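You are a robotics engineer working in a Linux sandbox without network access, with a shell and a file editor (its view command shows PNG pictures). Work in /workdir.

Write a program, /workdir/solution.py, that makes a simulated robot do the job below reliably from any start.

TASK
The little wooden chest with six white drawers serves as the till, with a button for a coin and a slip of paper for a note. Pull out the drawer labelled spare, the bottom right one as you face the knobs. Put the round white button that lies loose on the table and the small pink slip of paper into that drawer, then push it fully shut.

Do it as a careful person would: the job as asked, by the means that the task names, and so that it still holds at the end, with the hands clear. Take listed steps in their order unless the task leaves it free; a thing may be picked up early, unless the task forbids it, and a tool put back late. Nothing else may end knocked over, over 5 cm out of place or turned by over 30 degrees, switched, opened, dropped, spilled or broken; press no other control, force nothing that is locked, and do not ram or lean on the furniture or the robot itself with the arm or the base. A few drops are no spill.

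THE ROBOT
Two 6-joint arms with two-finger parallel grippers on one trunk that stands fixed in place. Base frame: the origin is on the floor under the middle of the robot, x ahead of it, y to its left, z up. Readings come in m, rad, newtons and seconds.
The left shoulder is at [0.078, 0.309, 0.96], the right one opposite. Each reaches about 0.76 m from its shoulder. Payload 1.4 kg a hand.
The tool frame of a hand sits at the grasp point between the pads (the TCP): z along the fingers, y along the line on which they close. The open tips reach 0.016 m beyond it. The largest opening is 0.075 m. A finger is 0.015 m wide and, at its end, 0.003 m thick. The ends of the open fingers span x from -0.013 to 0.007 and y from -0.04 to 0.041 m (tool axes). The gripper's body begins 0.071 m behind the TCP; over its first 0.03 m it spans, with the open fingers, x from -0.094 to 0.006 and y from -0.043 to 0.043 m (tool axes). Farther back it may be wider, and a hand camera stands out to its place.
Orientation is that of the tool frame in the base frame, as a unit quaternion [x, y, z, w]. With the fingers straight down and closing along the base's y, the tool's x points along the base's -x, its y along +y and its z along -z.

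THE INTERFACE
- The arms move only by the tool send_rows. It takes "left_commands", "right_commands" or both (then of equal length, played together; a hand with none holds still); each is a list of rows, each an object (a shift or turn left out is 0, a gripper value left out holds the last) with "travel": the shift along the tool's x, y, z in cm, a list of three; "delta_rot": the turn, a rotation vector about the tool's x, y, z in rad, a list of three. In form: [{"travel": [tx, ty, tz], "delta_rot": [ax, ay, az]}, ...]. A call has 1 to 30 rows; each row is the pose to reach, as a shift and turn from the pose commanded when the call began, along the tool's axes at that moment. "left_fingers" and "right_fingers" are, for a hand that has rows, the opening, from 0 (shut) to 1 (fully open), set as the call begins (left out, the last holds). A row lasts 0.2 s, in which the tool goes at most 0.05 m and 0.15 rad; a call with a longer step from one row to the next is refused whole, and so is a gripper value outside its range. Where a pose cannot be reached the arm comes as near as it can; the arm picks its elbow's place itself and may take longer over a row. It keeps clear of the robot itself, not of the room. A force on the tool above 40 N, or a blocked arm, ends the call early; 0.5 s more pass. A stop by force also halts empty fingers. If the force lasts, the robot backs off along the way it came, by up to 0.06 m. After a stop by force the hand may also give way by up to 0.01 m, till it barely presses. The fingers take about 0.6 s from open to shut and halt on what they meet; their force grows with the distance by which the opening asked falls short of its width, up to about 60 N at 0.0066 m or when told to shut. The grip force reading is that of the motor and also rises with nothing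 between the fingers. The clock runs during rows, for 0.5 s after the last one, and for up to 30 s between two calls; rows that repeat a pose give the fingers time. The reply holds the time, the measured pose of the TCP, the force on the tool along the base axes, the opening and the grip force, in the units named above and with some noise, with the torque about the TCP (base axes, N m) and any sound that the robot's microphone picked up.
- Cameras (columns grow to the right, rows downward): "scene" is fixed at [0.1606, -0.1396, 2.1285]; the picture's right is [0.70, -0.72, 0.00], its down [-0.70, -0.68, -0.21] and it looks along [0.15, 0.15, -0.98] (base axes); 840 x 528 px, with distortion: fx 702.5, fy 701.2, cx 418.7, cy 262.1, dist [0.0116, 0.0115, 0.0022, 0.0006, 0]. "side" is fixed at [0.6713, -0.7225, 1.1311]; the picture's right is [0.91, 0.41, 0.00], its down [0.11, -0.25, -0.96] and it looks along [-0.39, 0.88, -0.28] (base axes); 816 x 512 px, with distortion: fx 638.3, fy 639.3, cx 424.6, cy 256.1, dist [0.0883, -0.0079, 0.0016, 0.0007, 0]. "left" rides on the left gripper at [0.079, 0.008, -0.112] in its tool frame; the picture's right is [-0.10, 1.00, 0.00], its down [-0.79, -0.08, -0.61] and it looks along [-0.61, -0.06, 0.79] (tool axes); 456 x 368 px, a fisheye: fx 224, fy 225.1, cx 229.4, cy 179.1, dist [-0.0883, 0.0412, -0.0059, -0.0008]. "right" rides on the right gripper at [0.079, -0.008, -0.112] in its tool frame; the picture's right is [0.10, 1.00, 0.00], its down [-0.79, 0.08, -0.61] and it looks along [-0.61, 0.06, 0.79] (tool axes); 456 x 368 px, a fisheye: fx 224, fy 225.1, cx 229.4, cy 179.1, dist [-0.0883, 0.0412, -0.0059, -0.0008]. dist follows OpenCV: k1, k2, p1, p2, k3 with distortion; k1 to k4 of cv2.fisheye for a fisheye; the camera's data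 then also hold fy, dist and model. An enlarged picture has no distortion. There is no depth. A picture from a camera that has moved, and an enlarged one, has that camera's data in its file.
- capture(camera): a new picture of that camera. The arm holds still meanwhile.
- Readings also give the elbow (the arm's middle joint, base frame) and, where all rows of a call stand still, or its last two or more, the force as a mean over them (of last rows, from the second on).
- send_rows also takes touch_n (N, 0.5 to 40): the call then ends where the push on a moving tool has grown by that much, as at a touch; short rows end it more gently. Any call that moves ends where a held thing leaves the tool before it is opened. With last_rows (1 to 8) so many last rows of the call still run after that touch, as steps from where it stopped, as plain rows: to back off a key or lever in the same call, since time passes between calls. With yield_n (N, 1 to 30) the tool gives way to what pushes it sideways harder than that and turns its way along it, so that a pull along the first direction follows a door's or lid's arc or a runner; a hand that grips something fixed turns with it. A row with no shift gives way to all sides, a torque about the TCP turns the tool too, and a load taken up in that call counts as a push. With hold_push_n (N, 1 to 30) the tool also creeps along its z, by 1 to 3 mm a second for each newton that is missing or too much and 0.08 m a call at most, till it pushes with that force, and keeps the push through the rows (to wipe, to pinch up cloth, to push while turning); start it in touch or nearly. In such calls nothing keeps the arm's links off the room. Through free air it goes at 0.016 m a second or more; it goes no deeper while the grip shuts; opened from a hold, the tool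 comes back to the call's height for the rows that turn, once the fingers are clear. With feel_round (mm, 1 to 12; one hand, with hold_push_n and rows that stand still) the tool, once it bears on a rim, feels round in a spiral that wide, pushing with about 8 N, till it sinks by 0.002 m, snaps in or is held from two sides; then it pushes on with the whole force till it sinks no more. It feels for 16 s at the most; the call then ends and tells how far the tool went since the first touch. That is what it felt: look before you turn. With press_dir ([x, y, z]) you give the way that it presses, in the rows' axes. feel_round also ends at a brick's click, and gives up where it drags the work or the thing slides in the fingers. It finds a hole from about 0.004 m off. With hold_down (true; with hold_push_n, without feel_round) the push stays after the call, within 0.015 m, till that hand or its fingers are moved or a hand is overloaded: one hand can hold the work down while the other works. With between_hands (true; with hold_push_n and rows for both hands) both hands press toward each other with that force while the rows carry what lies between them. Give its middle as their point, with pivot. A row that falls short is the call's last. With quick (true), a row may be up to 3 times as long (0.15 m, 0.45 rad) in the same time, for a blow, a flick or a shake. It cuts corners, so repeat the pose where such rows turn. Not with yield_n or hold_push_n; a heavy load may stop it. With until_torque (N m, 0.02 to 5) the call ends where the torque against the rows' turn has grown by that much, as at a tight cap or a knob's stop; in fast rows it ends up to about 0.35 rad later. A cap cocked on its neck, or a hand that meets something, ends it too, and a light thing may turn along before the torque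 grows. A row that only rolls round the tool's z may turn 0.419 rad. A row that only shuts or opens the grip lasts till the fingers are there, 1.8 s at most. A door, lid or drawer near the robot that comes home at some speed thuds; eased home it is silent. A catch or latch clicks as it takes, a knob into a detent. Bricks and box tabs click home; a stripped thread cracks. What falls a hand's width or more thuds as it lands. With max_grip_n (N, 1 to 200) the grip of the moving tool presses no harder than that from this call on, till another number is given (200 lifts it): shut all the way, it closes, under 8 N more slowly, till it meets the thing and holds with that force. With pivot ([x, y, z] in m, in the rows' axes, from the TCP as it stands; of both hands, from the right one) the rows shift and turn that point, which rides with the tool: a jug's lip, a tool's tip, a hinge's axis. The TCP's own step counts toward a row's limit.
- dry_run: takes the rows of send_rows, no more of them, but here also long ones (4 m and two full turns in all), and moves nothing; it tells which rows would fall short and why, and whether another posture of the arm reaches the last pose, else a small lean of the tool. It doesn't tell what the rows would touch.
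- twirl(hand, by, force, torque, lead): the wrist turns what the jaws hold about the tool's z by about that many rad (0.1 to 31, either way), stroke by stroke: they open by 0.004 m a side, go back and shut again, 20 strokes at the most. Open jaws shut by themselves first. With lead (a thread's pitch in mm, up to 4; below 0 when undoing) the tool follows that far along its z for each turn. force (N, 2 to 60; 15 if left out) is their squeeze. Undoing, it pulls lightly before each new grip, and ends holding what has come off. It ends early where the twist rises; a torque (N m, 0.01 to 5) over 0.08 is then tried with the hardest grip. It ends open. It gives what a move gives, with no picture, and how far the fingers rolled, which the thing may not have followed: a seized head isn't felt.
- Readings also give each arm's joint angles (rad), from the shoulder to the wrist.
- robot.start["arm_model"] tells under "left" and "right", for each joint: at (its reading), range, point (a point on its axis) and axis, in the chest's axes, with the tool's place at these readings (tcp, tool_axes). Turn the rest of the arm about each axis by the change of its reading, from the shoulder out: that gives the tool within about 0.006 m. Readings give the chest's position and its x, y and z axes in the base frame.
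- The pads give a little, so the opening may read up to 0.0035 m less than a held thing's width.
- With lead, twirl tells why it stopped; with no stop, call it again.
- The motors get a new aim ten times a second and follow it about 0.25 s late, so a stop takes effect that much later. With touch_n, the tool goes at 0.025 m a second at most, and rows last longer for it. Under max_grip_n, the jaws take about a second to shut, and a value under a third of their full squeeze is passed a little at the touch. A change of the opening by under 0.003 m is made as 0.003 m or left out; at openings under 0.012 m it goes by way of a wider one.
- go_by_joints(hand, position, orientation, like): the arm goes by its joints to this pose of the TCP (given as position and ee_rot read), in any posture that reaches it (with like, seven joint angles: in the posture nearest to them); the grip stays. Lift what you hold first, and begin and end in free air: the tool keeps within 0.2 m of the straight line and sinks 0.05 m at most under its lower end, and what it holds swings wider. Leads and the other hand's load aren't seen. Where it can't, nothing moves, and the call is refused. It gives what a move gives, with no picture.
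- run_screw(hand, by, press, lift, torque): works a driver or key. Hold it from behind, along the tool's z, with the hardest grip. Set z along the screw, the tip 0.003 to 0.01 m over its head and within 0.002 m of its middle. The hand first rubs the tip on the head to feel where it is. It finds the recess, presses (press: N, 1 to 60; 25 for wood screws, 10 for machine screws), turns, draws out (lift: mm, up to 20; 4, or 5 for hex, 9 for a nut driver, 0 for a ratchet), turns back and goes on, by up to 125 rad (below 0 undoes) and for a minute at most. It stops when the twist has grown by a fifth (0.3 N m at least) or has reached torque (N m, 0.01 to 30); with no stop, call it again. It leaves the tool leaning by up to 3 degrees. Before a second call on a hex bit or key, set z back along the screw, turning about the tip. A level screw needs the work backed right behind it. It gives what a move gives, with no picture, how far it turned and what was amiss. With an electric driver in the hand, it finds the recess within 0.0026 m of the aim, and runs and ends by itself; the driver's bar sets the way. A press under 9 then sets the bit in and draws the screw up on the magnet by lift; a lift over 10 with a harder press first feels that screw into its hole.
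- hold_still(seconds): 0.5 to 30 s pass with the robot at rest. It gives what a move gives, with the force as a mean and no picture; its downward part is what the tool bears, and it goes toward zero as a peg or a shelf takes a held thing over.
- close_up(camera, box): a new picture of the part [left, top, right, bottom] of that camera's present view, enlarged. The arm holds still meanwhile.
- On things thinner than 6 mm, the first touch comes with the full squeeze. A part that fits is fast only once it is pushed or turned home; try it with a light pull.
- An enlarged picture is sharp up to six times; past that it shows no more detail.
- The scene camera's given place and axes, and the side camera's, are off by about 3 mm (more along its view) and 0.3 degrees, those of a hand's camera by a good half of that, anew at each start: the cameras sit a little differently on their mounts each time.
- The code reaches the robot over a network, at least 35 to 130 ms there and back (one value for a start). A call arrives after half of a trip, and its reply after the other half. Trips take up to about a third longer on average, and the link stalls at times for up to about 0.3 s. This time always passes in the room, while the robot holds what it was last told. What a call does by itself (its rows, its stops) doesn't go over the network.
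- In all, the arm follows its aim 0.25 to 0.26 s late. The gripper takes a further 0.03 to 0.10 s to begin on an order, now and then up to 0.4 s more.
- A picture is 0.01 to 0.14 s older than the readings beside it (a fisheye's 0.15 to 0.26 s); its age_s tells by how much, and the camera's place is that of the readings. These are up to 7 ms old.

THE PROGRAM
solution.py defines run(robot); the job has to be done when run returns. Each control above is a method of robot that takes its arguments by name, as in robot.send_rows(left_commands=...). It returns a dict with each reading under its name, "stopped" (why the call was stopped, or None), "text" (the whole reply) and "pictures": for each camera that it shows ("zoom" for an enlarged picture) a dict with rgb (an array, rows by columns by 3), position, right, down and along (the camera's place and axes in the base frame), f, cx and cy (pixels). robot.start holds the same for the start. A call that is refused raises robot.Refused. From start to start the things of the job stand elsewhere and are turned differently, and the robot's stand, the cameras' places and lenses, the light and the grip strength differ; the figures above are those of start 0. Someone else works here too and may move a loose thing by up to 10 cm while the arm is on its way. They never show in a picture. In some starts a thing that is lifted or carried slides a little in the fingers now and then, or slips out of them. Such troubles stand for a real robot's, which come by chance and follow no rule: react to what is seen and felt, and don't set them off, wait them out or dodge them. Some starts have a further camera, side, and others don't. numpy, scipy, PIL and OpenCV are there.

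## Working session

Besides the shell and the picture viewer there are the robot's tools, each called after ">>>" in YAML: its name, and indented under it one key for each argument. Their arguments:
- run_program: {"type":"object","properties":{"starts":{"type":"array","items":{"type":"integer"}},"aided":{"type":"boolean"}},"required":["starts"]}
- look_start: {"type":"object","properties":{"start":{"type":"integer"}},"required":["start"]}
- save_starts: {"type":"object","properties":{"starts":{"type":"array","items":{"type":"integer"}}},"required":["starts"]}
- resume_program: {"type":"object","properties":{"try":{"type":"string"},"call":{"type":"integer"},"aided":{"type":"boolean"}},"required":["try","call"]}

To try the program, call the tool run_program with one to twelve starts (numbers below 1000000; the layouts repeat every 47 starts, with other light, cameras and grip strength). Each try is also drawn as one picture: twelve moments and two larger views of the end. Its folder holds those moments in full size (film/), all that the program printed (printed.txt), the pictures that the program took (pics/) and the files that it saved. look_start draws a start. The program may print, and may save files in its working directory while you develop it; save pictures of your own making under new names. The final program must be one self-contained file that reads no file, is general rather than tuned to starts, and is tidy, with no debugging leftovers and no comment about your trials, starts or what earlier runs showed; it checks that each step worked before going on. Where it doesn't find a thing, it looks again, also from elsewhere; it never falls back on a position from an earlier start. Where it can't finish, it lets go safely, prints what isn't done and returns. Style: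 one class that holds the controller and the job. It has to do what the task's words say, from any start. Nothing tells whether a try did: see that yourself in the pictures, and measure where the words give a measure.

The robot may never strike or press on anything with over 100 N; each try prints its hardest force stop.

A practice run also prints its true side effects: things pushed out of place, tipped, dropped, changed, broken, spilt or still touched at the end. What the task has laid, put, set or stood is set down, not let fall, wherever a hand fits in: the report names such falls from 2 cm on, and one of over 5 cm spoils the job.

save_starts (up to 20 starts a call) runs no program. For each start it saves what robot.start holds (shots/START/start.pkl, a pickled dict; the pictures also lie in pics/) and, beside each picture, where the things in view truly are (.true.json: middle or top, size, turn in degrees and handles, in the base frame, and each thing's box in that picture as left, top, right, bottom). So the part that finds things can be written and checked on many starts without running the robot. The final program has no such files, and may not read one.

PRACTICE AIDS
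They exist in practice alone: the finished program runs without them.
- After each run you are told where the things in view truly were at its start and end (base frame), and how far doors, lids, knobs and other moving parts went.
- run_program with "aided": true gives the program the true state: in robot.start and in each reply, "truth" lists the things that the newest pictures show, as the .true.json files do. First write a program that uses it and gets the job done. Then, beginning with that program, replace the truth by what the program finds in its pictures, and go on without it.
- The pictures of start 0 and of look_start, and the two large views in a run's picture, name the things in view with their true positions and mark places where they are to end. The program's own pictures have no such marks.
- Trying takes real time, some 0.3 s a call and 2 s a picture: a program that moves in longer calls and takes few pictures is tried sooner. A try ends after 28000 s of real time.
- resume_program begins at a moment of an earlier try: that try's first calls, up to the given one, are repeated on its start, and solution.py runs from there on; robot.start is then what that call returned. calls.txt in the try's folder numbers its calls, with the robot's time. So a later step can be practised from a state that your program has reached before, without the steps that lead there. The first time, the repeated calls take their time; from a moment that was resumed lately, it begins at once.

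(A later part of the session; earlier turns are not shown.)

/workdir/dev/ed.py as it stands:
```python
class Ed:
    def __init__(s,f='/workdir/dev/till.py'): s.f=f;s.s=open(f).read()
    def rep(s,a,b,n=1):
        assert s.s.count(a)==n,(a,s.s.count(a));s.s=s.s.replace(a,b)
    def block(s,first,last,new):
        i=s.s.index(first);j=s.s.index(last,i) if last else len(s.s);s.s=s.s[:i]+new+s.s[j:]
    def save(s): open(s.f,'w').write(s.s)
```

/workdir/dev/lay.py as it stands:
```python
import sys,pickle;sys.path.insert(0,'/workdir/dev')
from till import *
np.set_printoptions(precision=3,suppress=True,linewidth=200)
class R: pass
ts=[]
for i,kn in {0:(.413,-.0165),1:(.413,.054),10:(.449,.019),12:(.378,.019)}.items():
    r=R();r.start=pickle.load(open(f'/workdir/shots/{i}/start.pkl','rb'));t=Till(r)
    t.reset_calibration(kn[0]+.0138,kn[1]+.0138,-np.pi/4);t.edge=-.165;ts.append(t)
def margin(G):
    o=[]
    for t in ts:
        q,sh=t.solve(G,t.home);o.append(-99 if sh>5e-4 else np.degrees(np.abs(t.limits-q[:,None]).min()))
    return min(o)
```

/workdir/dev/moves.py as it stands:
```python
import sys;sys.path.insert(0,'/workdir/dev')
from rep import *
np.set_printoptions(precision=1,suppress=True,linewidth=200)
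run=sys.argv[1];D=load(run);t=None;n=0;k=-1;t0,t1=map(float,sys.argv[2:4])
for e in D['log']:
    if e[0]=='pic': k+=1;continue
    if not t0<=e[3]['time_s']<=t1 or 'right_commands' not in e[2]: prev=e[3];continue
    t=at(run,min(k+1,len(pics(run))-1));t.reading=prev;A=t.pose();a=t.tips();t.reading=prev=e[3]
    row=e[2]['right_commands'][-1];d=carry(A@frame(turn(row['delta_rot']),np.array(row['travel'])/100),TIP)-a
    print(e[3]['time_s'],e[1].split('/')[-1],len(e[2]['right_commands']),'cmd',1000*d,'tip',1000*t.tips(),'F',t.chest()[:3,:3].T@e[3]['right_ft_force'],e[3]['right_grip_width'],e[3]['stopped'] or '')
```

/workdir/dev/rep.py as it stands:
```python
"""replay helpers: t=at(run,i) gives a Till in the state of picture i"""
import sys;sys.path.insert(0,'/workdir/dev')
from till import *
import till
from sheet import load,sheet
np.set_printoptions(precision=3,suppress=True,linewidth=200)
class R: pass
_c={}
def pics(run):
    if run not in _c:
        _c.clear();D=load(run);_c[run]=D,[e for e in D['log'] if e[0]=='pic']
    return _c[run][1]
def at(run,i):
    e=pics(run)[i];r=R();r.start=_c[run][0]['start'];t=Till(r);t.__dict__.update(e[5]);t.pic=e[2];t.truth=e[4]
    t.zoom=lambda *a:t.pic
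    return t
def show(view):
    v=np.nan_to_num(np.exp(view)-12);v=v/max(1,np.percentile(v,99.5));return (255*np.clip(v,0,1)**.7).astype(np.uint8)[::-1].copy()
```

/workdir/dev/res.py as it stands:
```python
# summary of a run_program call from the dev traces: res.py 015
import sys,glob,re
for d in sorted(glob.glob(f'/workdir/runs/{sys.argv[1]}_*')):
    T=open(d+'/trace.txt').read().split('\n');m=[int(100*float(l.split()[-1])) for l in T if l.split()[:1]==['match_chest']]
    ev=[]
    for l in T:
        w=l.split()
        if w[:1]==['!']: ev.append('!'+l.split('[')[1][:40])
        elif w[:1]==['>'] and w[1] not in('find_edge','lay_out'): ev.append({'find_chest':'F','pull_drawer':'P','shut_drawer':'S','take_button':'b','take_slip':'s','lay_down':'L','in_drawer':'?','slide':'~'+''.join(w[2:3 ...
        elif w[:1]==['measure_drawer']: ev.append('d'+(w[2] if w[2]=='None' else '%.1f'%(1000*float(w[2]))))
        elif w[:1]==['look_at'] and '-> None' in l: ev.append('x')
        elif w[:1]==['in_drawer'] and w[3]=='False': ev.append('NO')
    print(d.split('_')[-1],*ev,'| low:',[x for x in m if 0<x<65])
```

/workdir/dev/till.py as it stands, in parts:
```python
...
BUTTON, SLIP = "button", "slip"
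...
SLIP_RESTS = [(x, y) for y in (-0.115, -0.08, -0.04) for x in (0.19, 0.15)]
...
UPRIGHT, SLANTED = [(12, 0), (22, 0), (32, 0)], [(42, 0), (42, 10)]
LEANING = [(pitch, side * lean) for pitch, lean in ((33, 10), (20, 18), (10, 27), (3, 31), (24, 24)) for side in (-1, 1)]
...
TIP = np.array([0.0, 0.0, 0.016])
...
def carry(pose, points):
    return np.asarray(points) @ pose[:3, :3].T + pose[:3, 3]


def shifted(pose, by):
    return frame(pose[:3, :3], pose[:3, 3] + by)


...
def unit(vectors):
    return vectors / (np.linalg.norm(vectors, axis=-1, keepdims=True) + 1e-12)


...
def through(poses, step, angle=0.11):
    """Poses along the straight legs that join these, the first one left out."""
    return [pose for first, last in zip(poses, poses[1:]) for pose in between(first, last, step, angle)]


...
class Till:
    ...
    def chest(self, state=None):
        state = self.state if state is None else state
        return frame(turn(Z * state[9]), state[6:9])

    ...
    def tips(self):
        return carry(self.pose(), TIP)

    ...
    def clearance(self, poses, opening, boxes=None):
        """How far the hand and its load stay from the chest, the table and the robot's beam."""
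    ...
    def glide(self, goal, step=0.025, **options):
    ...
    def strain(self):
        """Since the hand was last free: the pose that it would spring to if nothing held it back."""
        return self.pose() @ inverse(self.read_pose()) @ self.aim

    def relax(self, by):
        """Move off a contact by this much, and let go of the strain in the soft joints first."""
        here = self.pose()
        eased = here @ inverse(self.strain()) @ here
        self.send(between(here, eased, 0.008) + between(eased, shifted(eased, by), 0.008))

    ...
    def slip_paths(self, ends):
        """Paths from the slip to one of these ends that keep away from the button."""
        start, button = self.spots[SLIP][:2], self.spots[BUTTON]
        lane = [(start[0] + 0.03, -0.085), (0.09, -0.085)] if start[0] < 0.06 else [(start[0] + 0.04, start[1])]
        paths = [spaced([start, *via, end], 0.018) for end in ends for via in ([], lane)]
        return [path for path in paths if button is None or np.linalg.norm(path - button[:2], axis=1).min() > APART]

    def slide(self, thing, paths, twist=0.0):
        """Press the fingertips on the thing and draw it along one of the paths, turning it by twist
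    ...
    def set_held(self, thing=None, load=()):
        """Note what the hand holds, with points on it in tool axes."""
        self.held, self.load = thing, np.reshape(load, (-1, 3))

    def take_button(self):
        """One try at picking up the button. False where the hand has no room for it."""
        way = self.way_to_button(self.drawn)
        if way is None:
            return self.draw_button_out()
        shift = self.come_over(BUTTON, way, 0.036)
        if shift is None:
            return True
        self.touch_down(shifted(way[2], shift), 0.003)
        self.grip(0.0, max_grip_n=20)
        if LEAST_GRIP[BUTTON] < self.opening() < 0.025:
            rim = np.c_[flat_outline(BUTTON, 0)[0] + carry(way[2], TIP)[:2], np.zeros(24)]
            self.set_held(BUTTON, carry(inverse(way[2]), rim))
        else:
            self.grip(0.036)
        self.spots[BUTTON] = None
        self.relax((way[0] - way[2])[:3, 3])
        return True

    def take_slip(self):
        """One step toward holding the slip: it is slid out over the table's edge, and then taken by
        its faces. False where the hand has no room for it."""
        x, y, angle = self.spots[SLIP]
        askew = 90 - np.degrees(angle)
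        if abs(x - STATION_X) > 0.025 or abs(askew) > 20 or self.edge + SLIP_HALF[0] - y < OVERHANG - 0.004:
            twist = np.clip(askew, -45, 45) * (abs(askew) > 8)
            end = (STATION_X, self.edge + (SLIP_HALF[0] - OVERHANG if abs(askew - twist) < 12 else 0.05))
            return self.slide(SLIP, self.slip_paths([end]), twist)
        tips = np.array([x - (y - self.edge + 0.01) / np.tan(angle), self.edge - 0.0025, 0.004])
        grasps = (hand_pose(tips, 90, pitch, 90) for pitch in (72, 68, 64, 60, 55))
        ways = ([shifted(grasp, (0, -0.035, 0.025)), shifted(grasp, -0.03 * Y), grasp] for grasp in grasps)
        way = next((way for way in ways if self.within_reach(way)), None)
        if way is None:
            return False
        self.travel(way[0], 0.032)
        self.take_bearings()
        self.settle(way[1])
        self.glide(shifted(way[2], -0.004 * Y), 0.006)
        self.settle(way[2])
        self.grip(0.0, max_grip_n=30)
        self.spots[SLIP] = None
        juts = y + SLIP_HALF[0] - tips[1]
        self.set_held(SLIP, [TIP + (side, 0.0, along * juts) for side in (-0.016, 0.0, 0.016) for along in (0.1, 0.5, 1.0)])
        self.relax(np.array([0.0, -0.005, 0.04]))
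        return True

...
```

>>> run_program:
  starts: [68,73,61,80]
  aided: true

```text
start 68: the program ran to its end; ended at 258 s after 202 calls; force stops 0; side effects: none; picture: runs/020_start68/film.png
truly, at the start (base frame, m): spare drawer middle [0.495, 0.065, 0.782], slid to 0.0 (shut 0.0, open 0.095); button middle [0.583, 0.019, 0.762], turned -64.0 degrees; pink offcut of collage paper middle [0.311, 0.071, 0.761], its own corners [[0.312, 0.042, 0.76], [0.337, 0.085, 0.76], [0.311, 0.1, 0.76], [0.286, 0.057, 0.76]], 100% lying open; buds drawer middle [0.348, 0.212, 0.838], slid to 0.0 (shut 0.0, open 0.095); blossoms drawer middle [0.421, 0.139, 0.838], slid to 0.0 (shut 0.0, open 0.095); glue sticks drawer middle [0.348, 0.212, 0.782], slid to 0.0 (shut 0.0, open 0.095); trim chest middle [0.435, 0.152, 0.819], turned -45.0 degrees; cameos drawer middle [0.421, 0.139, 0.782], slid to 0.0 (shut 0.0, open 0.095); buttons drawer middle [0.495, 0.065, 0.838], slid to 0.0 (shut 0.0, open 0.095); pearl-trimmed dress form middle [0.616, 0.35, 0.872], turned -57.0 degrees; peach-rose dress form middle [0.539, 0.396, 0.779], turned -38.0 degrees; kraft paper sheet middle [0.569, 0.415, 0.761], its own corners [[0.253, 0.433, 0.76], [0.599, 0.088, 0.76], [0.896, 0.386, 0.76], [0.551, 0.73, 0.76]], 100% lying open
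truly, at the end (base frame, m): spare drawer middle [0.495, 0.065, 0.782], slid to 0.0 (shut 0.0, open 0.095); button middle [0.495, 0.067, 0.773], turned -67.0 degrees; pink offcut of collage paper middle [0.506, 0.063, 0.774], its own corners [[0.499, 0.035, 0.773], [0.534, 0.07, 0.771], [0.513, 0.091, 0.774], [0.478, 0.055, 0.776]], 100% lying open; buttons drawer middle [0.495, 0.065, 0.838], slid to 0.0 (shut 0.0, open 0.095); blossoms drawer middle [0.421, 0.139, 0.838], slid to 0.0 (shut 0.0, open 0.095); cameos drawer middle [0.421, 0.139, 0.782], slid to 0.0 (shut 0.0, open 0.095); trim chest middle [0.435, 0.152, 0.819], turned -45.0 degrees; papered torso middle [0.206, 0.553, 0.766], turned -45.0 degrees; white paper rose middle [0.662, 0.054, 0.772], turned -180.0 degrees; brown offcut of collage paper middle [0.318, 0.58, 0.761], its own corners [[0.298, 0.558, 0.76], [0.346, 0.573, 0.76], [0.337, 0.602, 0.76], [0.29, 0.587, 0.76]], 100% lying open; white paper rose middle [0.696, 0.019, 0.772], turned -82.0 degrees; buds drawer middle [0.348, 0.212, 0.838], slid to 0.0 (shut 0.0, open 0.095); green rose tray middle [0.696, 0.053, 0.767], turned -45.0 degrees; white torso middle [0.153, 0.606, 0.766], turned -45.0 degrees; pearl flourish middle [0.265, 0.647, 0.762], turned -45.0 degrees; white paper rose middle [0.697, 0.088, 0.772], turned -126.0 degrees
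truly, parts that move: spare drawer slides from 0 (shut) to 95 (open) mm: 0 at the start, 0 to 94.2 on the way, 0 at the end; buds drawer slides from 0 (shut) to 95 (open) mm: 0 at the start, 0 to 0 on the way, 0 at the end; blossoms drawer slides from 0 (shut) to 95 (open) mm: 0 at the start, 0 to 0 on the way, 0 at the end; glue sticks drawer slides from 0 (shut) to 95 (open) mm: 0 at the start, 0 to 0 on the way, 0 at the end; cameos drawer slides from 0 (shut) to 95 (open) mm: 0 at the start, 0 to 0 on the way, 0 at the end; buttons drawer slides from 0 (shut) to 95 (open) mm: 0 at the start, 0 to 0 on the way, 0 at the end
Done: the button and the slip are in the drawer, and it is shut.

start 73: the program ran to its end; ended at 247 s after 197 calls; force stops 0; side effects: none; picture: runs/020_start73/film.png
truly, at the start (base frame, m): spare drawer middle [0.459, 0.03, 0.782], slid to 0.0 (shut 0.0, open 0.095); button middle [0.539, -0.028, 0.762], turned -75.0 degrees; pink offcut of collage paper middle [0.276, 0.035, 0.761], its own corners [[0.276, 0.006, 0.76], [0.301, 0.05, 0.76], [0.275, 0.065, 0.76], [0.25, 0.021, 0.76]], 100% lying open; brown offcut of collage paper middle [0.283, 0.545, 0.761], its own corners [[0.263, 0.523, 0.76], [0.311, 0.538, 0.76], [0.302, 0.566, 0.76], [0.254, 0.552, 0.76]], 100% lying open; papered torso middle [0.171, 0.517, 0.766], turned -45.0 degrees; buttons drawer middle [0.459, 0.03, 0.838], slid to 0.0 (shut 0.0, open 0.095); pearl flourish middle [0.23, 0.611, 0.762], turned -45.0 degrees; blossoms drawer middle [0.386, 0.103, 0.838], slid to 0.0 (shut 0.0, open 0.095); white torso middle [0.118, 0.57, 0.766], turned -45.0 degrees; pearl flourish middle [0.201, 0.64, 0.762], turned -45.0 degrees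; flourish card middle [0.187, 0.654, 0.76], turned -45.0 degrees; buds drawer middle [0.312, 0.177, 0.838], slid to 0.0 (shut 0.0, open 0.095); trim chest middle [0.399, 0.117, 0.819], turned -45.0 degrees; cameos drawer middle [0.386, 0.103, 0.782], slid to 0.0 (shut 0.0, open 0.095); rhinestone flourish middle [0.172, 0.669, 0.762], turned -45.0 degrees; peach-rose dress form middle [0.503, 0.361, 0.779], turned -38.0 degrees
truly, at the end (base frame, m): spare drawer middle [0.459, 0.03, 0.782], slid to 0.0 (shut 0.0, open 0.095); button middle [0.459, 0.031, 0.773], turned -91.0 degrees; pink offcut of collage paper middle [0.475, 0.033, 0.774], its own corners [[0.468, 0.004, 0.774], [0.503, 0.04, 0.771], [0.482, 0.061, 0.773], [0.447, 0.025, 0.776]], 100% lying open; buttons drawer middle [0.459, 0.03, 0.838], slid to 0.0 (shut 0.0, open 0.095); blossoms drawer middle [0.386, 0.103, 0.838], slid to 0.0 (shut 0.0, open 0.095); cameos drawer middle [0.386, 0.103, 0.782], slid to 0.0 (shut 0.0, open 0.095); trim chest middle [0.399, 0.117, 0.819], turned -45.0 degrees; brown offcut of collage paper middle [0.283, 0.545, 0.761], its own corners [[0.263, 0.523, 0.76], [0.311, 0.538, 0.76], [0.302, 0.566, 0.76], [0.254, 0.552, 0.76]], 100% lying open; papered torso middle [0.171, 0.517, 0.766], turned -45.0 degrees; white paper rose middle [0.627, 0.018, 0.772], turned -180.0 degrees; white paper rose middle [0.66, -0.016, 0.772], turned -82.0 degrees; pearl flourish middle [0.23, 0.611, 0.762], turned -45.0 degrees; green rose tray middle [0.661, 0.018, 0.767], turned -45.0 degrees; white torso middle [0.118, 0.57, 0.766], turned -45.0 degrees; pearl flourish middle [0.201, 0.64, 0.762], turned -45.0 degrees; white paper rose middle [0.661, 0.053, 0.772], turned -126.0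 degrees
truly, parts that move: spare drawer slides from 0 (shut) to 95 (open) mm: 0 at the start, 0 to 95 on the way, 0 at the end; buttons drawer slides from 0 (shut) to 95 (open) mm: 0 at the start, 0 to 0 on the way, 0 at the end; blossoms drawer slides from 0 (shut) to 95 (open) mm: 0 at the start, 0 to 0 on the way, 0 at the end; buds drawer slides from 0 (shut) to 95 (open) mm: 0 at the start, 0 to 0 on the way, 0 at the end; cameos drawer slides from 0 (shut) to 95 (open) mm: 0 at the start, 0 to 0 on the way, 0 at the end; glue sticks drawer slides from 0 (shut) to 95 (open) mm: 0 at the start, 0 to 0 on the way, 0 at the end
Done: the button and the slip are in the drawer, and it is shut.

start 61: the program ran to its end; ended at 267 s after 204 calls; force stops 0; side effects: none; picture: runs/020_start61/film.png
truly, at the start (base frame, m): spare drawer middle [0.495, 0.065, 0.782], slid to 0.0 (shut 0.0, open 0.095); button middle [0.487, -0.044, 0.762], turned -171.0 degrees; pink offcut of collage paper middle [0.311, 0.071, 0.761], its own corners [[0.312, 0.042, 0.76], [0.337, 0.085, 0.76], [0.311, 0.1, 0.76], [0.286, 0.057, 0.76]], 100% lying open; papered torso middle [0.206, 0.553, 0.766], turned -45.0 degrees; brown offcut of collage paper middle [0.318, 0.58, 0.761], its own corners [[0.298, 0.558, 0.76], [0.346, 0.573, 0.76], [0.337, 0.602, 0.76], [0.29, 0.587, 0.76]], 100% lying open; white torso middle [0.153, 0.606, 0.766], turned -45.0 degrees; pearl flourish middle [0.265, 0.647, 0.762], turned -45.0 degrees; buds drawer middle [0.348, 0.212, 0.838], slid to 0.0 (shut 0.0, open 0.095); pearl flourish middle [0.236, 0.676, 0.762], turned -45.0 degrees; flourish card middle [0.222, 0.69, 0.76], turned -45.0 degrees; glue sticks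 drawer middle [0.348, 0.212, 0.782], slid to 0.0 (shut 0.0, open 0.095); buttons drawer middle [0.495, 0.065, 0.838], slid to 0.0 (shut 0.0, open 0.095); rhinestone flourish middle [0.207, 0.704, 0.762], turned -45.0 degrees; bare torso middle [0.1, 0.659, 0.766], turned -45.0 degrees; blossoms drawer middle [0.421, 0.139, 0.838], slid to 0.0 (shut 0.0, open 0.095); peach-rose dress form middle [0.539, 0.396, 0.779], turned -38.0 degrees
truly, at the end (base frame, m): spare drawer middle [0.495, 0.065, 0.782], slid to -0.0 (shut 0.0, open 0.095); button middle [0.498, 0.068, 0.773], turned 149.0 degrees; pink offcut of collage paper middle [0.511, 0.068, 0.774], its own corners [[0.505, 0.039, 0.774], [0.538, 0.076, 0.771], [0.516, 0.096, 0.774], [0.483, 0.059, 0.776]], 100% lying open; buttons drawer middle [0.495, 0.065, 0.838], slid to 0.0 (shut 0.0, open 0.095); blossoms drawer middle [0.421, 0.139, 0.838], slid to 0.0 (shut 0.0, open 0.095); cameos drawer middle [0.421, 0.139, 0.782], slid to 0.0 (shut 0.0, open 0.095); trim chest middle [0.435, 0.152, 0.819], turned -45.0 degrees; papered torso middle [0.206, 0.553, 0.766], turned -45.0 degrees; white paper rose middle [0.662, 0.054, 0.772], turned -180.0 degrees; brown offcut of collage paper middle [0.318, 0.58, 0.761], its own corners [[0.298, 0.558, 0.76], [0.346, 0.573, 0.76], [0.337, 0.602, 0.76], [0.29, 0.587, 0.76]], 100% lying open; white paper rose middle [0.696, 0.019, 0.772], turned -82.0 degrees; white torso middle [0.153, 0.606, 0.766], turned -45.0 degrees; green rose tray middle [0.696, 0.053, 0.767], turned -45.0 degrees; pearl flourish middle [0.265, 0.647, 0.762], turned -45.0 degrees; buds drawer middle [0.348, 0.212, 0.838], slid to 0.0 (shut 0.0, open 0.095); white paper rose middle [0.697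, 0.088, 0.772], turned -126.0 degrees
truly, parts that move: spare drawer slides from 0 (shut) to 95 (open) mm: 0 at the start, 0 to 95 on the way, -0 at the end; buds drawer slides from 0 (shut) to 95 (open) mm: 0 at the start, 0 to 0 on the way, 0 at the end; glue sticks drawer slides from 0 (shut) to 95 (open) mm: 0 at the start, 0 to 0 on the way, 0 at the end; buttons drawer slides from 0 (shut) to 95 (open) mm: 0 at the start, 0 to 0 on the way, 0 at the end; blossoms drawer slides from 0 (shut) to 95 (open) mm: 0 at the start, 0 to 0 on the way, 0 at the end; cameos drawer slides from 0 (shut) to 95 (open) mm: 0 at the start, 0 to 0 on the way, 0 at the end
Done: the button and the slip are in the drawer, and it is shut.

start 80: the program ran to its end; ended at 227 s after 174 calls; force stops 0; side effects: none; picture: runs/020_start80/film.png
truly, at the start (base frame, m): spare drawer middle [0.459, 0.03, 0.782], slid to 0.0 (shut 0.0, open 0.095); button middle [0.544, -0.037, 0.762], turned 176.0 degrees; pink offcut of collage paper middle [0.276, 0.035, 0.761], its own corners [[0.276, 0.006, 0.76], [0.301, 0.05, 0.76], [0.275, 0.065, 0.76], [0.25, 0.021, 0.76]], 100% lying open; brown offcut of collage paper middle [0.283, 0.545, 0.761], its own corners [[0.263, 0.523, 0.76], [0.311, 0.538, 0.76], [0.302, 0.566, 0.76], [0.254, 0.552, 0.76]], 100% lying open; papered torso middle [0.171, 0.517, 0.766], turned -45.0 degrees; pearl flourish middle [0.23, 0.611, 0.762], turned -45.0 degrees; white torso middle [0.118, 0.57, 0.766], turned -45.0 degrees; buds drawer middle [0.312, 0.177, 0.838], slid to 0.0 (shut 0.0, open 0.095); pearl flourish middle [0.201, 0.64, 0.762], turned -45.0 degrees; buttons drawer middle [0.459, 0.03, 0.838],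 slid to 0.0 (shut 0.0, open 0.095); flourish card middle [0.187, 0.654, 0.76], turned -45.0 degrees; peach-rose dress form middle [0.503, 0.361, 0.779], turned -38.0 degrees; blossoms drawer middle [0.386, 0.103, 0.838], slid to 0.0 (shut 0.0, open 0.095); rhinestone flourish middle [0.172, 0.669, 0.762], turned -45.0 degrees; glue sticks drawer middle [0.312, 0.177, 0.782], slid to 0.0 (shut 0.0, open 0.095); white lace strip middle [0.233, 0.7, 0.761], its own corners [[0.163, 0.758, 0.76], [0.278, 0.622, 0.76], [0.303, 0.642, 0.76], [0.187, 0.779, 0.761]], 100% lying open
truly, at the end (base frame, m): spare drawer middle [0.459, 0.03, 0.782], slid to -0.0 (shut 0.0, open 0.095); button middle [0.456, 0.027, 0.773], turned 126.0 degrees; pink offcut of collage paper middle [0.476, 0.034, 0.774], its own corners [[0.469, 0.006, 0.774], [0.504, 0.04, 0.771], [0.484, 0.062, 0.772], [0.448, 0.027, 0.775]], 100% lying open; buttons drawer middle [0.459, 0.03, 0.838], slid to 0.0 (shut 0.0, open 0.095); blossoms drawer middle [0.386, 0.103, 0.838], slid to 0.0 (shut 0.0, open 0.095); cameos drawer middle [0.386, 0.103, 0.782], slid to 0.0 (shut 0.0, open 0.095); trim chest middle [0.399, 0.117, 0.819], turned -45.0 degrees; brown offcut of collage paper middle [0.283, 0.545, 0.761], its own corners [[0.263, 0.523, 0.76], [0.311, 0.538, 0.76], [0.302, 0.566, 0.76], [0.254, 0.552, 0.76]], 100% lying open; papered torso middle [0.171, 0.517, 0.766], turned -45.0 degrees; white paper rose middle [0.627, 0.018, 0.772], turned -180.0 degrees; white paper rose middle [0.66, -0.016, 0.772], turned -82.0 degrees; pearl flourish middle [0.23, 0.611, 0.762], turned -45.0 degrees; green rose tray middle [0.661, 0.018, 0.767], turned -45.0 degrees; white torso middle [0.118, 0.57,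 0.766], turned -45.0 degrees; buds drawer middle [0.312, 0.177, 0.838], slid to 0.0 (shut 0.0, open 0.095); pearl flourish middle [0.201, 0.64, 0.762], turned -45.0 degrees
truly, parts that move: spare drawer slides from 0 (shut) to 95 (open) mm: 0 at the start, 0 to 94.1 on the way, -0 at the end; buds drawer slides from 0 (shut) to 95 (open) mm: 0 at the start, 0 to 0 on the way, 0 at the end; buttons drawer slides from 0 (shut) to 95 (open) mm: 0 at the start, 0 to 0 on the way, 0 at the end; blossoms drawer slides from 0 (shut) to 95 (open) mm: 0 at the start, 0 to 0 on the way, 0 at the end; glue sticks drawer slides from 0 (shut) to 95 (open) mm: 0 at the start, 0 to 0 on the way, 0 at the end; cameos drawer slides from 0 (shut) to 95 (open) mm: 0 at the start, 0 to 0 on the way, 0 at the end
Done: the button and the slip are in the drawer, and it is shut.
```

```bash
cd /workdir/dev; cp till.py till_v4.py; python3 res.py 020; cat > det.py <<'E'
# grasps and slides of a run: det.py 020
import sys,re,glob
g=lambda l:[float(x) for x in re.search(r'tip \[(.*?)\]',l).group(1).split()]
tr=lambda l,k:[float(x) for x in re.search(k+r'\[(.*?)\]',l[l.index('TRUE'):]).group(1).split()]
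for f in sorted(glob.glob(f'/workdir/runs/{sys.argv[1]}_*/trace.txt')):
  L=open(f).read().split('\n');o=[];ctx=''
  for i,l in enumerate(L):
    w=l.split()
    if w[:1]==['>']: ctx=' '.join(w[1:3])
    T=[x for x in L[:i] if 'TRUE' in x][-1:];N=[x for x in L[i:] if 'TRUE' in x][:1]
    if ctx=='take_button' and w[:2]==['grip','0']:
        p=g(l);b=tr(T[0],'b') if T else (0,0);o.append('B(%.0f,%.0f)%s z%.1f d(%.0f,%.0f) %s'%(b[0],b[1],''.join(w[-3:-1]),p[2],p[0]-b[0],p[1]-b[1],w[-1][:-1]))
    if ctx=='take_slip' and w[:2]==['grip','0']: o.append('S '+w[-1][:-1])
    if ctx.startswith('slide') and w[:1]==['relax'] and T and N:
        k=ctx[6];p=g(l);a=tr(T[0],k);b=tr(N[0],k);o.append('~%s(%.0f,%.0f)>(%.0f,%.0f) tip(%.0f,%.0f,%.0f)%s'%(k,*a[:2],*b[:2],*p,w[-2]))
  print(f.split('/')[3][9:],*o,sep=' | ')
E
python3 det.py 020
```

```text
start61 F d0.0 b L ~s P d95.0 b L ? s ~s s L ? S d0.0 | low: []
start68 F d-0.5 b ~b x b ~b ~s P d94.0 b L ? s ~s s L ? S d0.0 | low: [61]
start73 F d0.0 b ~b ~s P d95.0 b L ? s ~s s L ? S !'heard: thud'] d0.0 | low: [62, 54]
start80 F d0.0 ~s P d94.5 b L ? s ~s s L ? S !'heard: thud'] d0.0 | low: [59]
61 | B(71,-37)h110p46 z6.2 d(1,4) w20.5 | ~s(-134,-80)>(149,-40) tip(145,-28,6)p31 | B(150,-111)h110p15 z1.8 d(2,-2) w20.5 | ~s(149,-40)>(195,-147) tip(196,-135,3)p22 | S w1.3
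68 | ~b(88,19)>(122,-15) tip(128,-12,9)p28 | ~s(-134,-80)>(187,-116) tip(184,-104,6)p31 | B(122,-15)h89p15 z2.7 d(1,2) w20.9 | ~s(187,-116)>(192,-155) tip(195,-144,4)p11 | S w1.5
73 | ~b(98,61)>(134,26) tip(133,26,8)p33 | ~s(-133,-80)>(189,-112) tip(185,-101,4)p32 | B(134,26)h109p26 z4.3 d(2,4) w20.8 | ~s(189,-112)>(194,-152) tip(194,-143,2)p11 | S w1.6
80 | ~s(-133,-80)>(187,-116) tip(181,-108,6)p32 | B(108,58)h139p45 z7.7 d(-4,3) w20.3 | ~s(187,-116)>(193,-148) tip(196,-139,3)p12 | S w1.8
```

```bash
cd /workdir/dev; for s in 68 73 61; do t=$(grep -A12 '> take_slip' ../runs/020_start$s/trace.txt | grep relax | head -1 | sed -E 's/.* t([0-9]+) tip.*/\1/'); python3 moves.py 20_$s $((t-12)) $t.9; grep '^edge' ../runs/020_start$s/trace.txt; done; python3 det.py '01[3-9]' | grep -o '~s([0-9]*,-[0-9]*)>([0-9]*,-1[3-9][0-9])' | sed 's/.*,//;s/)//' | sort -n | uniq -c | tr -s ' \n' ' '
```

```text
177.6 slide 5 cmd [ -2.5   6.9 -23.3] tip [ 184.6 -112.5   18.3] F [-3.2 -5.8 -0.2] 0.0143 
178.6 slide 2 cmd [-0.   4.1 -8.7] tip [ 186.2 -104.1   12.6] F [-1.  -2.3  1.2] 0.0143 
180.5 slide 6 cmd [ -2.   -3.9 -14.7] tip [ 185.9 -105.1    1.6] F [-3.1 -5.3  5.1] 0.0143 
181.6 slide 3 cmd [  5.3 -15.2   0.9] tip [ 189.2 -107.6    2.3] F [3.3 7.9 1.4] 0.0143 
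183.2 slide 5 cmd [  9.9 -28.9   1.8] tip [ 197.6 -133.7    1.9] F [2.4 6.5 2.6] 0.0143 
184.0 slide 1 cmd [ 1.1 -2.6 -1.4] tip [ 198.5 -136.     1.7] F [-0.2  1.4  3.5] 0.0143 
184.8 slide 1 cmd [ 0.2 -0.3 -0.4] tip [ 198.5 -141.6    1.4] F [-1.7 -0.7  1.7] 0.0143 
185.6 slide 1 cmd [ 0.3  5.3 -0.3] tip [ 198.4 -141.     1.4] F [0.4 2.4 3.4] 0.0143 
186.9 relax 4 cmd [-1.5  9.  16.3] tip [ 195.3 -143.7    3.5] F [-4.8 -6.   0.3] 0.0143 
edge -0.15999999999999998 stowed {'slip', 'button'}
166.3 slide 5 cmd [  0.9   3.9 -21. ] tip [ 187.1 -103.3   24.9] F [0.4 0.1 2.1] 0.014 
167.7 slide 4 cmd [ -1.7   0.6 -15. ] tip [ 185.1 -105.     9.4] F [-2.5 -4.5  1.3] 0.014 
169.0 slide 4 cmd [ -0.1   2.8 -11.3] tip [ 185.  -103.     1.6] F [-3.7 -5.5  4.9] 0.014 
170.0 slide 2 cmd [ 3.2 -8.6 -1. ] tip [ 187.6 -105.1    1.8] F [1.1 4.4 5.1] 0.014 
171.4 slide 4 cmd [  5.3 -18.5  -0.8] tip [ 194.2 -116.9    1.7] F [2.4 5.5 3.7] 0.014 
172.7 slide 4 cmd [  4.  -18.9  -1.2] tip [ 199.7 -136.     1.6] F [3.4 5.1 2.6] 0.014 
173.5 slide 1 cmd [-1.  -0.2 -0.9] tip [ 199.6 -136.1    1.5] F [0.8 4.2 3.1] 0.014 
174.2 slide 1 cmd [-0.8 -0.2 -0.1] tip [ 197.  -140.5    1.6] F [-1.7 -1.   2.8] 0.014 
175.0 slide 1 cmd [1.7 4.2 0.2] tip [ 197.5 -140.8    1. ] F [-0.6  0.2  4.3] 0.014 
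176.2 relax 3 cmd [-1.1  4.1 15.5] tip [ 193.8 -143.4    2.4] F [ 1.   1.4 -1.7] 0.014 
edge -0.15999999999999998 stowed {'slip', 'button'}
176.0 slide 3 cmd [  7.2 -15.2   0.8] tip [149.6 -30.1   4. ] F [2.1 7.1 3. ] 0.0139 
177.8 slide 6 cmd [ 11.  -28.6   0.6] tip [159.3 -57.4   3.1] F [-1.8  1.1  2.7] 0.0139 
179.3 slide 4 cmd [  9. -17.  -2.] tip [168.5 -73.9   3.3] F [1.5 6.3 2.5] 0.0139 
180.5 slide 3 cmd [  7.4 -16.1  -0.5] tip [176.3 -90.3   3.2] F [2.  7.6 2.9] 0.0139 
181.8 slide 3 cmd [  7.2 -15.4  -0.7] tip [ 184.  -105.6    2.9] F [1.4 5.7 3. ] 0.0139 
183.0 slide 3 cmd [  7.2 -15.8  -0.9] tip [ 191.4 -121.     2.6] F [0.3 3.  2. ] 0.0139 
184.2 slide 3 cmd [  7.4 -16.1  -0.8] tip [ 199.4 -136.8    2.4] F [-1.3  1.4  3.2] 0.0139 
185.1 slide 1 cmd [-0.6 -0.3 -1.1] tip [ 199.2 -136.6    2.3] F [1.8 4.  3.4] 0.0139 
185.9 slide 1 cmd [-0.4 -0.4 -0.1] tip [ 199.3 -136.9    2.4] F [0.9 3.9 1.9] 0.0139 
186.7 slide 1 cmd [-0.5 -0.2  0.1] tip [ 199.2 -137.     2.3] F [0.4 1.9 3.4] 0.0139 
188.3 relax 5 cmd [-0.7 18.2 16.9] tip [ 196.4 -134.8    3.4] F [ 0.6  0.8 -0.9] 0.0139 
edge -0.16049999999999998 stowed {'button', 'slip'}
 2 -154 1 -152 5 -150 3 -149 6 -148 1 -147 1 -145 1 -144 1 -140 
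```

```bash
cd /workdir/dev; python3 - <<'E'
from ed import Ed
e=Ed()
e.block("        for pose in through(way[2:], 0.02, 0.15)","        moved = carry(",'''        legs = through(way[2:], 0.02, 0.15)
        for count, pose in enumerate(legs + [way[-1]] * 3):
            if count >= len(legs) and unit(way[-1][:2, 3] - way[2][:2, 3]) @ (carry(pose, TIP) - self.tips())[:2] < 0.003:
                break
            press = self.tips()[2] - carry(self.strain(), TIP)[2]
            if self.glide(shifted(pose, Z * (self.tips()[2] - carry(pose, TIP)[2] + press - depth)), 0.006):
                break
''')
e.rep("self.relax(0.012 * Z)","self.relax(0.02 * Z)")
e.save()
E
cat > cover2.py <<'E'
# offline: slip places with a slide (digit: room in mm, + if >9) or none (X)
import sys,time;sys.path.insert(0,'/workdir/dev')
from lay import *
class Stop(Exception): pass
t=ts[int(sys.argv[1])];t.edge=-.16
for y in np.arange(-.03,-.15,-.02):
    o=''
    for x in np.arange(-.25,.03,.02):
        t.spots[SLIP]=np.array([x,y,1.83]);t.spots[BUTTON]=np.array([.16,-.02,0]);t.drawn=0.;t.set_held()
        def co(th,way,op): raise Stop(t.clearance(way,op))
        t.come_over=co
        try: t.slide(SLIP,t.slip_paths(SLIP_RESTS));o+='X'
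        except Stop as s: o+='+' if s.args[0]>.0099 else '%d'%(1000*s.args[0])
    print('%5.0f'%(1000*y),' '.join(o),flush=True)
E
time (timeout 550 python3 cover2.py 2 > /tmp/c2.txt &  timeout 550 python3 cover2.py 3 > /tmp/c3.txt; wait); paste /tmp/c2.txt /tmp/c3.txt; for f in ../runs/0{12,13,14,15,16,17,19,20}_*/trace.txt; do python3 - $f <<'E'
import sys,re
T=[(l,re.search(r'TRUE b\[(.*?)\] s\[(.*?)\]',l)) for l in open(sys.argv[1]) if 'TRUE b' in l and ' s[' in l]
L=open(sys.argv[1]).read().split('\n');prev=None;touched=False
for l in L:
    if l.split()[:1] in(['relax'],['grip']) and (l.split()[1]=='0' or l.split()[0]=='relax'): touched=True
    m=re.search(r'TRUE b\[(.*?)\] s\[(.*?)\]',l)
    if m:
        v=[[float(x) for x in g.split()] for g in m.groups()]
        if prev and not touched:
            for k in (0,1):
                if abs(v[k][0]-prev[k][0])+abs(v[k][1]-prev[k][1])>6: print(sys.argv[1].split('/')[2],'bs'[k],prev[k],v[k],re.search(r' t\d+',l).group())
        prev=v;touched=False
E
done
```

```text
  -30 X X X X X X X X X X X X X X X	  -30 X X X X X X X X X X X X X X X
  -50 X X 2 6 6 + 9 8 7 + + + 8 7 8	  -50 X X X X X X X 2 6 6 + 9 8 7 8
  -70 + + + + + + + + + + + + + + +	  -70 X X X 1 + + + + + + + + + + +
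  -90 + + + + + + + + + + + + + + +	  -90 X X X 1 + + + + + + + + + + +
 -110 + + + + + + + + + + + + + + +	 -110 X X X X 1 + + + + + + + + + +
 -130 1 + + + + + + + + + + + + + +	 -130 X X X X X 1 + + + + + + + + +
013_start1 b [0.0, -53.4, 13.0] [-0.7, 40.6, 13.0]  t326
013_start1 s [10.6, -47.1, 14.0] [11.3, 45.6, 14.0]  t326
013_start11 s [6.4, -34.3, 11.0] [6.4, 61.8, 11.0]  t571
013_start11 s [6.4, -34.3, 11.0] [6.4, 60.4, 11.0]  t658
013_start18 b [-2.1, -49.9, 13.0] [-1.4, 44.1, 13.0]  t229
013_start18 s [12.0, -32.9, 15.0] [12.7, 61.1, 15.0]  t229
013_start21 b [-0.7, -48.5, 13.0] [-0.7, 44.8, 13.0]  t255
013_start21 s [7.8, -35.8, 14.0] [8.5, 56.9, 14.0]  t255
013_start3 b [-8.5, -146.8, 2.0] [42.4, -132.6, 2.0]  t93
013_start3 b [1.4, -46.4, 13.0] [1.4, 48.4, 13.0]  t255
013_start3 b [1.4, -45.0, 13.0] [0.7, 47.7, 13.0]  t433
014_start11 b [-0.7, -51.3, 13.0] [-0.7, 43.4, 13.0]  t415
014_start11 s [10.6, -34.3, 14.0] [11.3, 58.3, 14.0]  t415
014_start24 b [0.7, -54.1, 13.0] [0.7, 39.2, 13.0]  t253
014_start24 s [13.4, -38.6, 14.0] [13.4, 53.3, 14.0]  t253
014_start3 b [0.7, -54.1, 13.0] [0.0, 37.1, 13.0]  t194
014_start3 s [10.6, -31.5, 13.0] [10.6, 57.6, 13.0]  t194
015_start22 b [0.7, -49.9, 13.0] [1.4, 44.1, 13.0]  t247
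015_start22 s [10.6, -37.2, 14.0] [11.3, 55.5, 14.0]  t247
015_start46 b [-1.4, -50.6, 13.0] [-0.7, 42.0, 13.0]  t246
015_start46 s [9.9, -35.1, 14.0] [9.9, 55.5, 14.0]  t246
015_start58 s [7.8, -52.7, 11.0] [7.8, 42.0, 11.0]  t211
015_start58 s [7.8, -51.3, 11.0] [7.8, 42.0, 11.0]  t278
015_start58 s [7.8, -52.7, 11.0] [7.8, 42.0, 11.0]  t342
017_start105 b [-0.7, -48.5, 13.0] [-0.7, 44.8, 13.0]  t288
017_start105 s [7.1, -32.2, 14.0] [7.1, 59.7, 14.0]  t288
017_start84 b [0.7, -48.5, 13.0] [0.7, 43.4, 13.0]  t250
017_start84 s [6.4, -38.6, 14.0] [6.4, 51.9, 14.0]  t250
017_start87 b [-1.4, -46.4, 13.0] [-1.4, 47.0, 13.0]  t311
017_start87 s [4.9, -49.9, 14.0] [4.9, 43.4, 14.0]  t311
019_start61 s [9.2, -45.7, 15.0] [9.2, 49.1, 15.0]  t356
019_start61 s [9.2, -45.7, 15.0] [9.2, 49.1, 15.0]  t585
019_start61 s [9.2, -44.2, 15.0] [9.2, 50.5, 15.0]  t818
019_start68 b [-0.7, -51.3, 13.0] [-0.7, 42.0, 13.0]  t299
019_start68 s [11.3, -32.2, 14.0] [10.6, 59.0, 14.0]  t299
019_start72 b [-1.4, -46.4, 13.0] [-1.4, 45.6, 13.0]  t248
019_start72 s [9.2, -32.9, 14.0] [8.5, 58.3, 14.0]  t248
019_start73 b [0.0, -57.7, 13.0] [0.7, 26.5, 13.0]  t512
019_start73 s [11.3, -32.2, 13.0] [11.3, 49.8, 13.0]  t512
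019_start79 b [0.0, -46.4, 13.0] [-0.7, 47.7, 13.0]  t233
019_start79 s [8.5, -33.6, 14.0] [9.2, 59.0, 14.0]  t233
019_start83 b [-1.4, -46.4, 13.0] [-1.4, 47.0, 13.0]  t262
019_start83 s [9.9, -33.6, 14.0] [9.9, 58.3, 14.0]  t262
020_start61 b [0.0, -45.0, 13.0] [0.0, 49.8, 13.0]  t266
020_start61 s [9.2, -34.3, 14.0] [9.2, 59.0, 14.0]  t266
020_start68 b [94.8, 75.3, 2.0] [87.7, 18.7, 2.0]  t34
020_start68 b [-0.7, -47.1, 13.0] [-1.4, 47.0, 13.0]  t257
020_start68 s [9.9, -39.3, 14.0] [9.2, 51.9, 14.0]  t257
020_start73 b [0.0, -47.8, 13.0] [-0.7, 46.3, 13.0]  t247
020_start73 s [9.2, -34.3, 14.0] [9.2, 59.0, 14.0]  t247
020_start80 b [0.0, -52.0, 13.0] [0.0, 41.3, 13.0]  t226
020_start80 s [9.9, -30.8, 13.0] [9.2, 60.4, 14.0]  t226
real	4m12.793s
user	6m6.533s
sys	1m11.451s
```

```bash
cd /workdir/dev; python3 - <<'E'
from ed import Ed
e=Ed()
e.rep("stances = UPRIGHT + SLANTED if thing == SLIP else UPRIGHT + LEANING + SLANTED","stances = UPRIGHT + (SLANTED + LEANING if thing == SLIP else LEANING + SLANTED)")
e.save()
E
cat > /tmp/r.py <<'E'
import sys,time;sys.path.insert(0,'/workdir/dev')
from lay import *
def hp(P): z=P[:3,2];return 'h%.0fp%.0f'%(np.degrees(np.arctan2(z[1],z[0])),np.degrees(np.arccos(-z[2])))
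class Stop(Exception): pass
t=ts[3];t.edge=-.16
for x,y in ((-.17,-.11),(-.19,-.09),(-.21,-.07),(-.21,-.1),(-.15,-.13),(-.17,-.05),(-.1,-.04),(-.05,-.035)):
        t.spots[SLIP]=np.array([x,y,1.83]);t.spots[BUTTON]=np.array([.16,-.02,0]);t.drawn=0.;t.set_held();t0=time.time()
        def co(th,way,op): raise Stop(t.clearance(way,op),hp(way[2]))
        t.come_over=co
        try: t.slide(SLIP,t.slip_paths(SLIP_RESTS));o='X'
        except Stop as s: o='%d %s'%(1000*s.args[0],s.args[1])
        print(x,y,carry(t.chest(),(x,y,0))[:2],o,'%.0fs'%(time.time()-t0))
E
python3 /tmp/r.py
```

```text
-0.17 -0.11 [0.194 0.075] 1 h161p43 14s
-0.19 -0.09 [0.194 0.104] 1 h161p43 13s
-0.21 -0.07 [0.194 0.132] X 15s
-0.21 -0.1 [0.173 0.111] X 15s
-0.15 -0.13 [0.194 0.047] 3 h-180p27 13s
-0.17 -0.05 [0.236 0.118] 1 h135p34 11s
-0.1 -0.04 [0.293 0.075] X 9s
-0.05 -0.035 [0.332 0.043] 11 h74p31 9s
```

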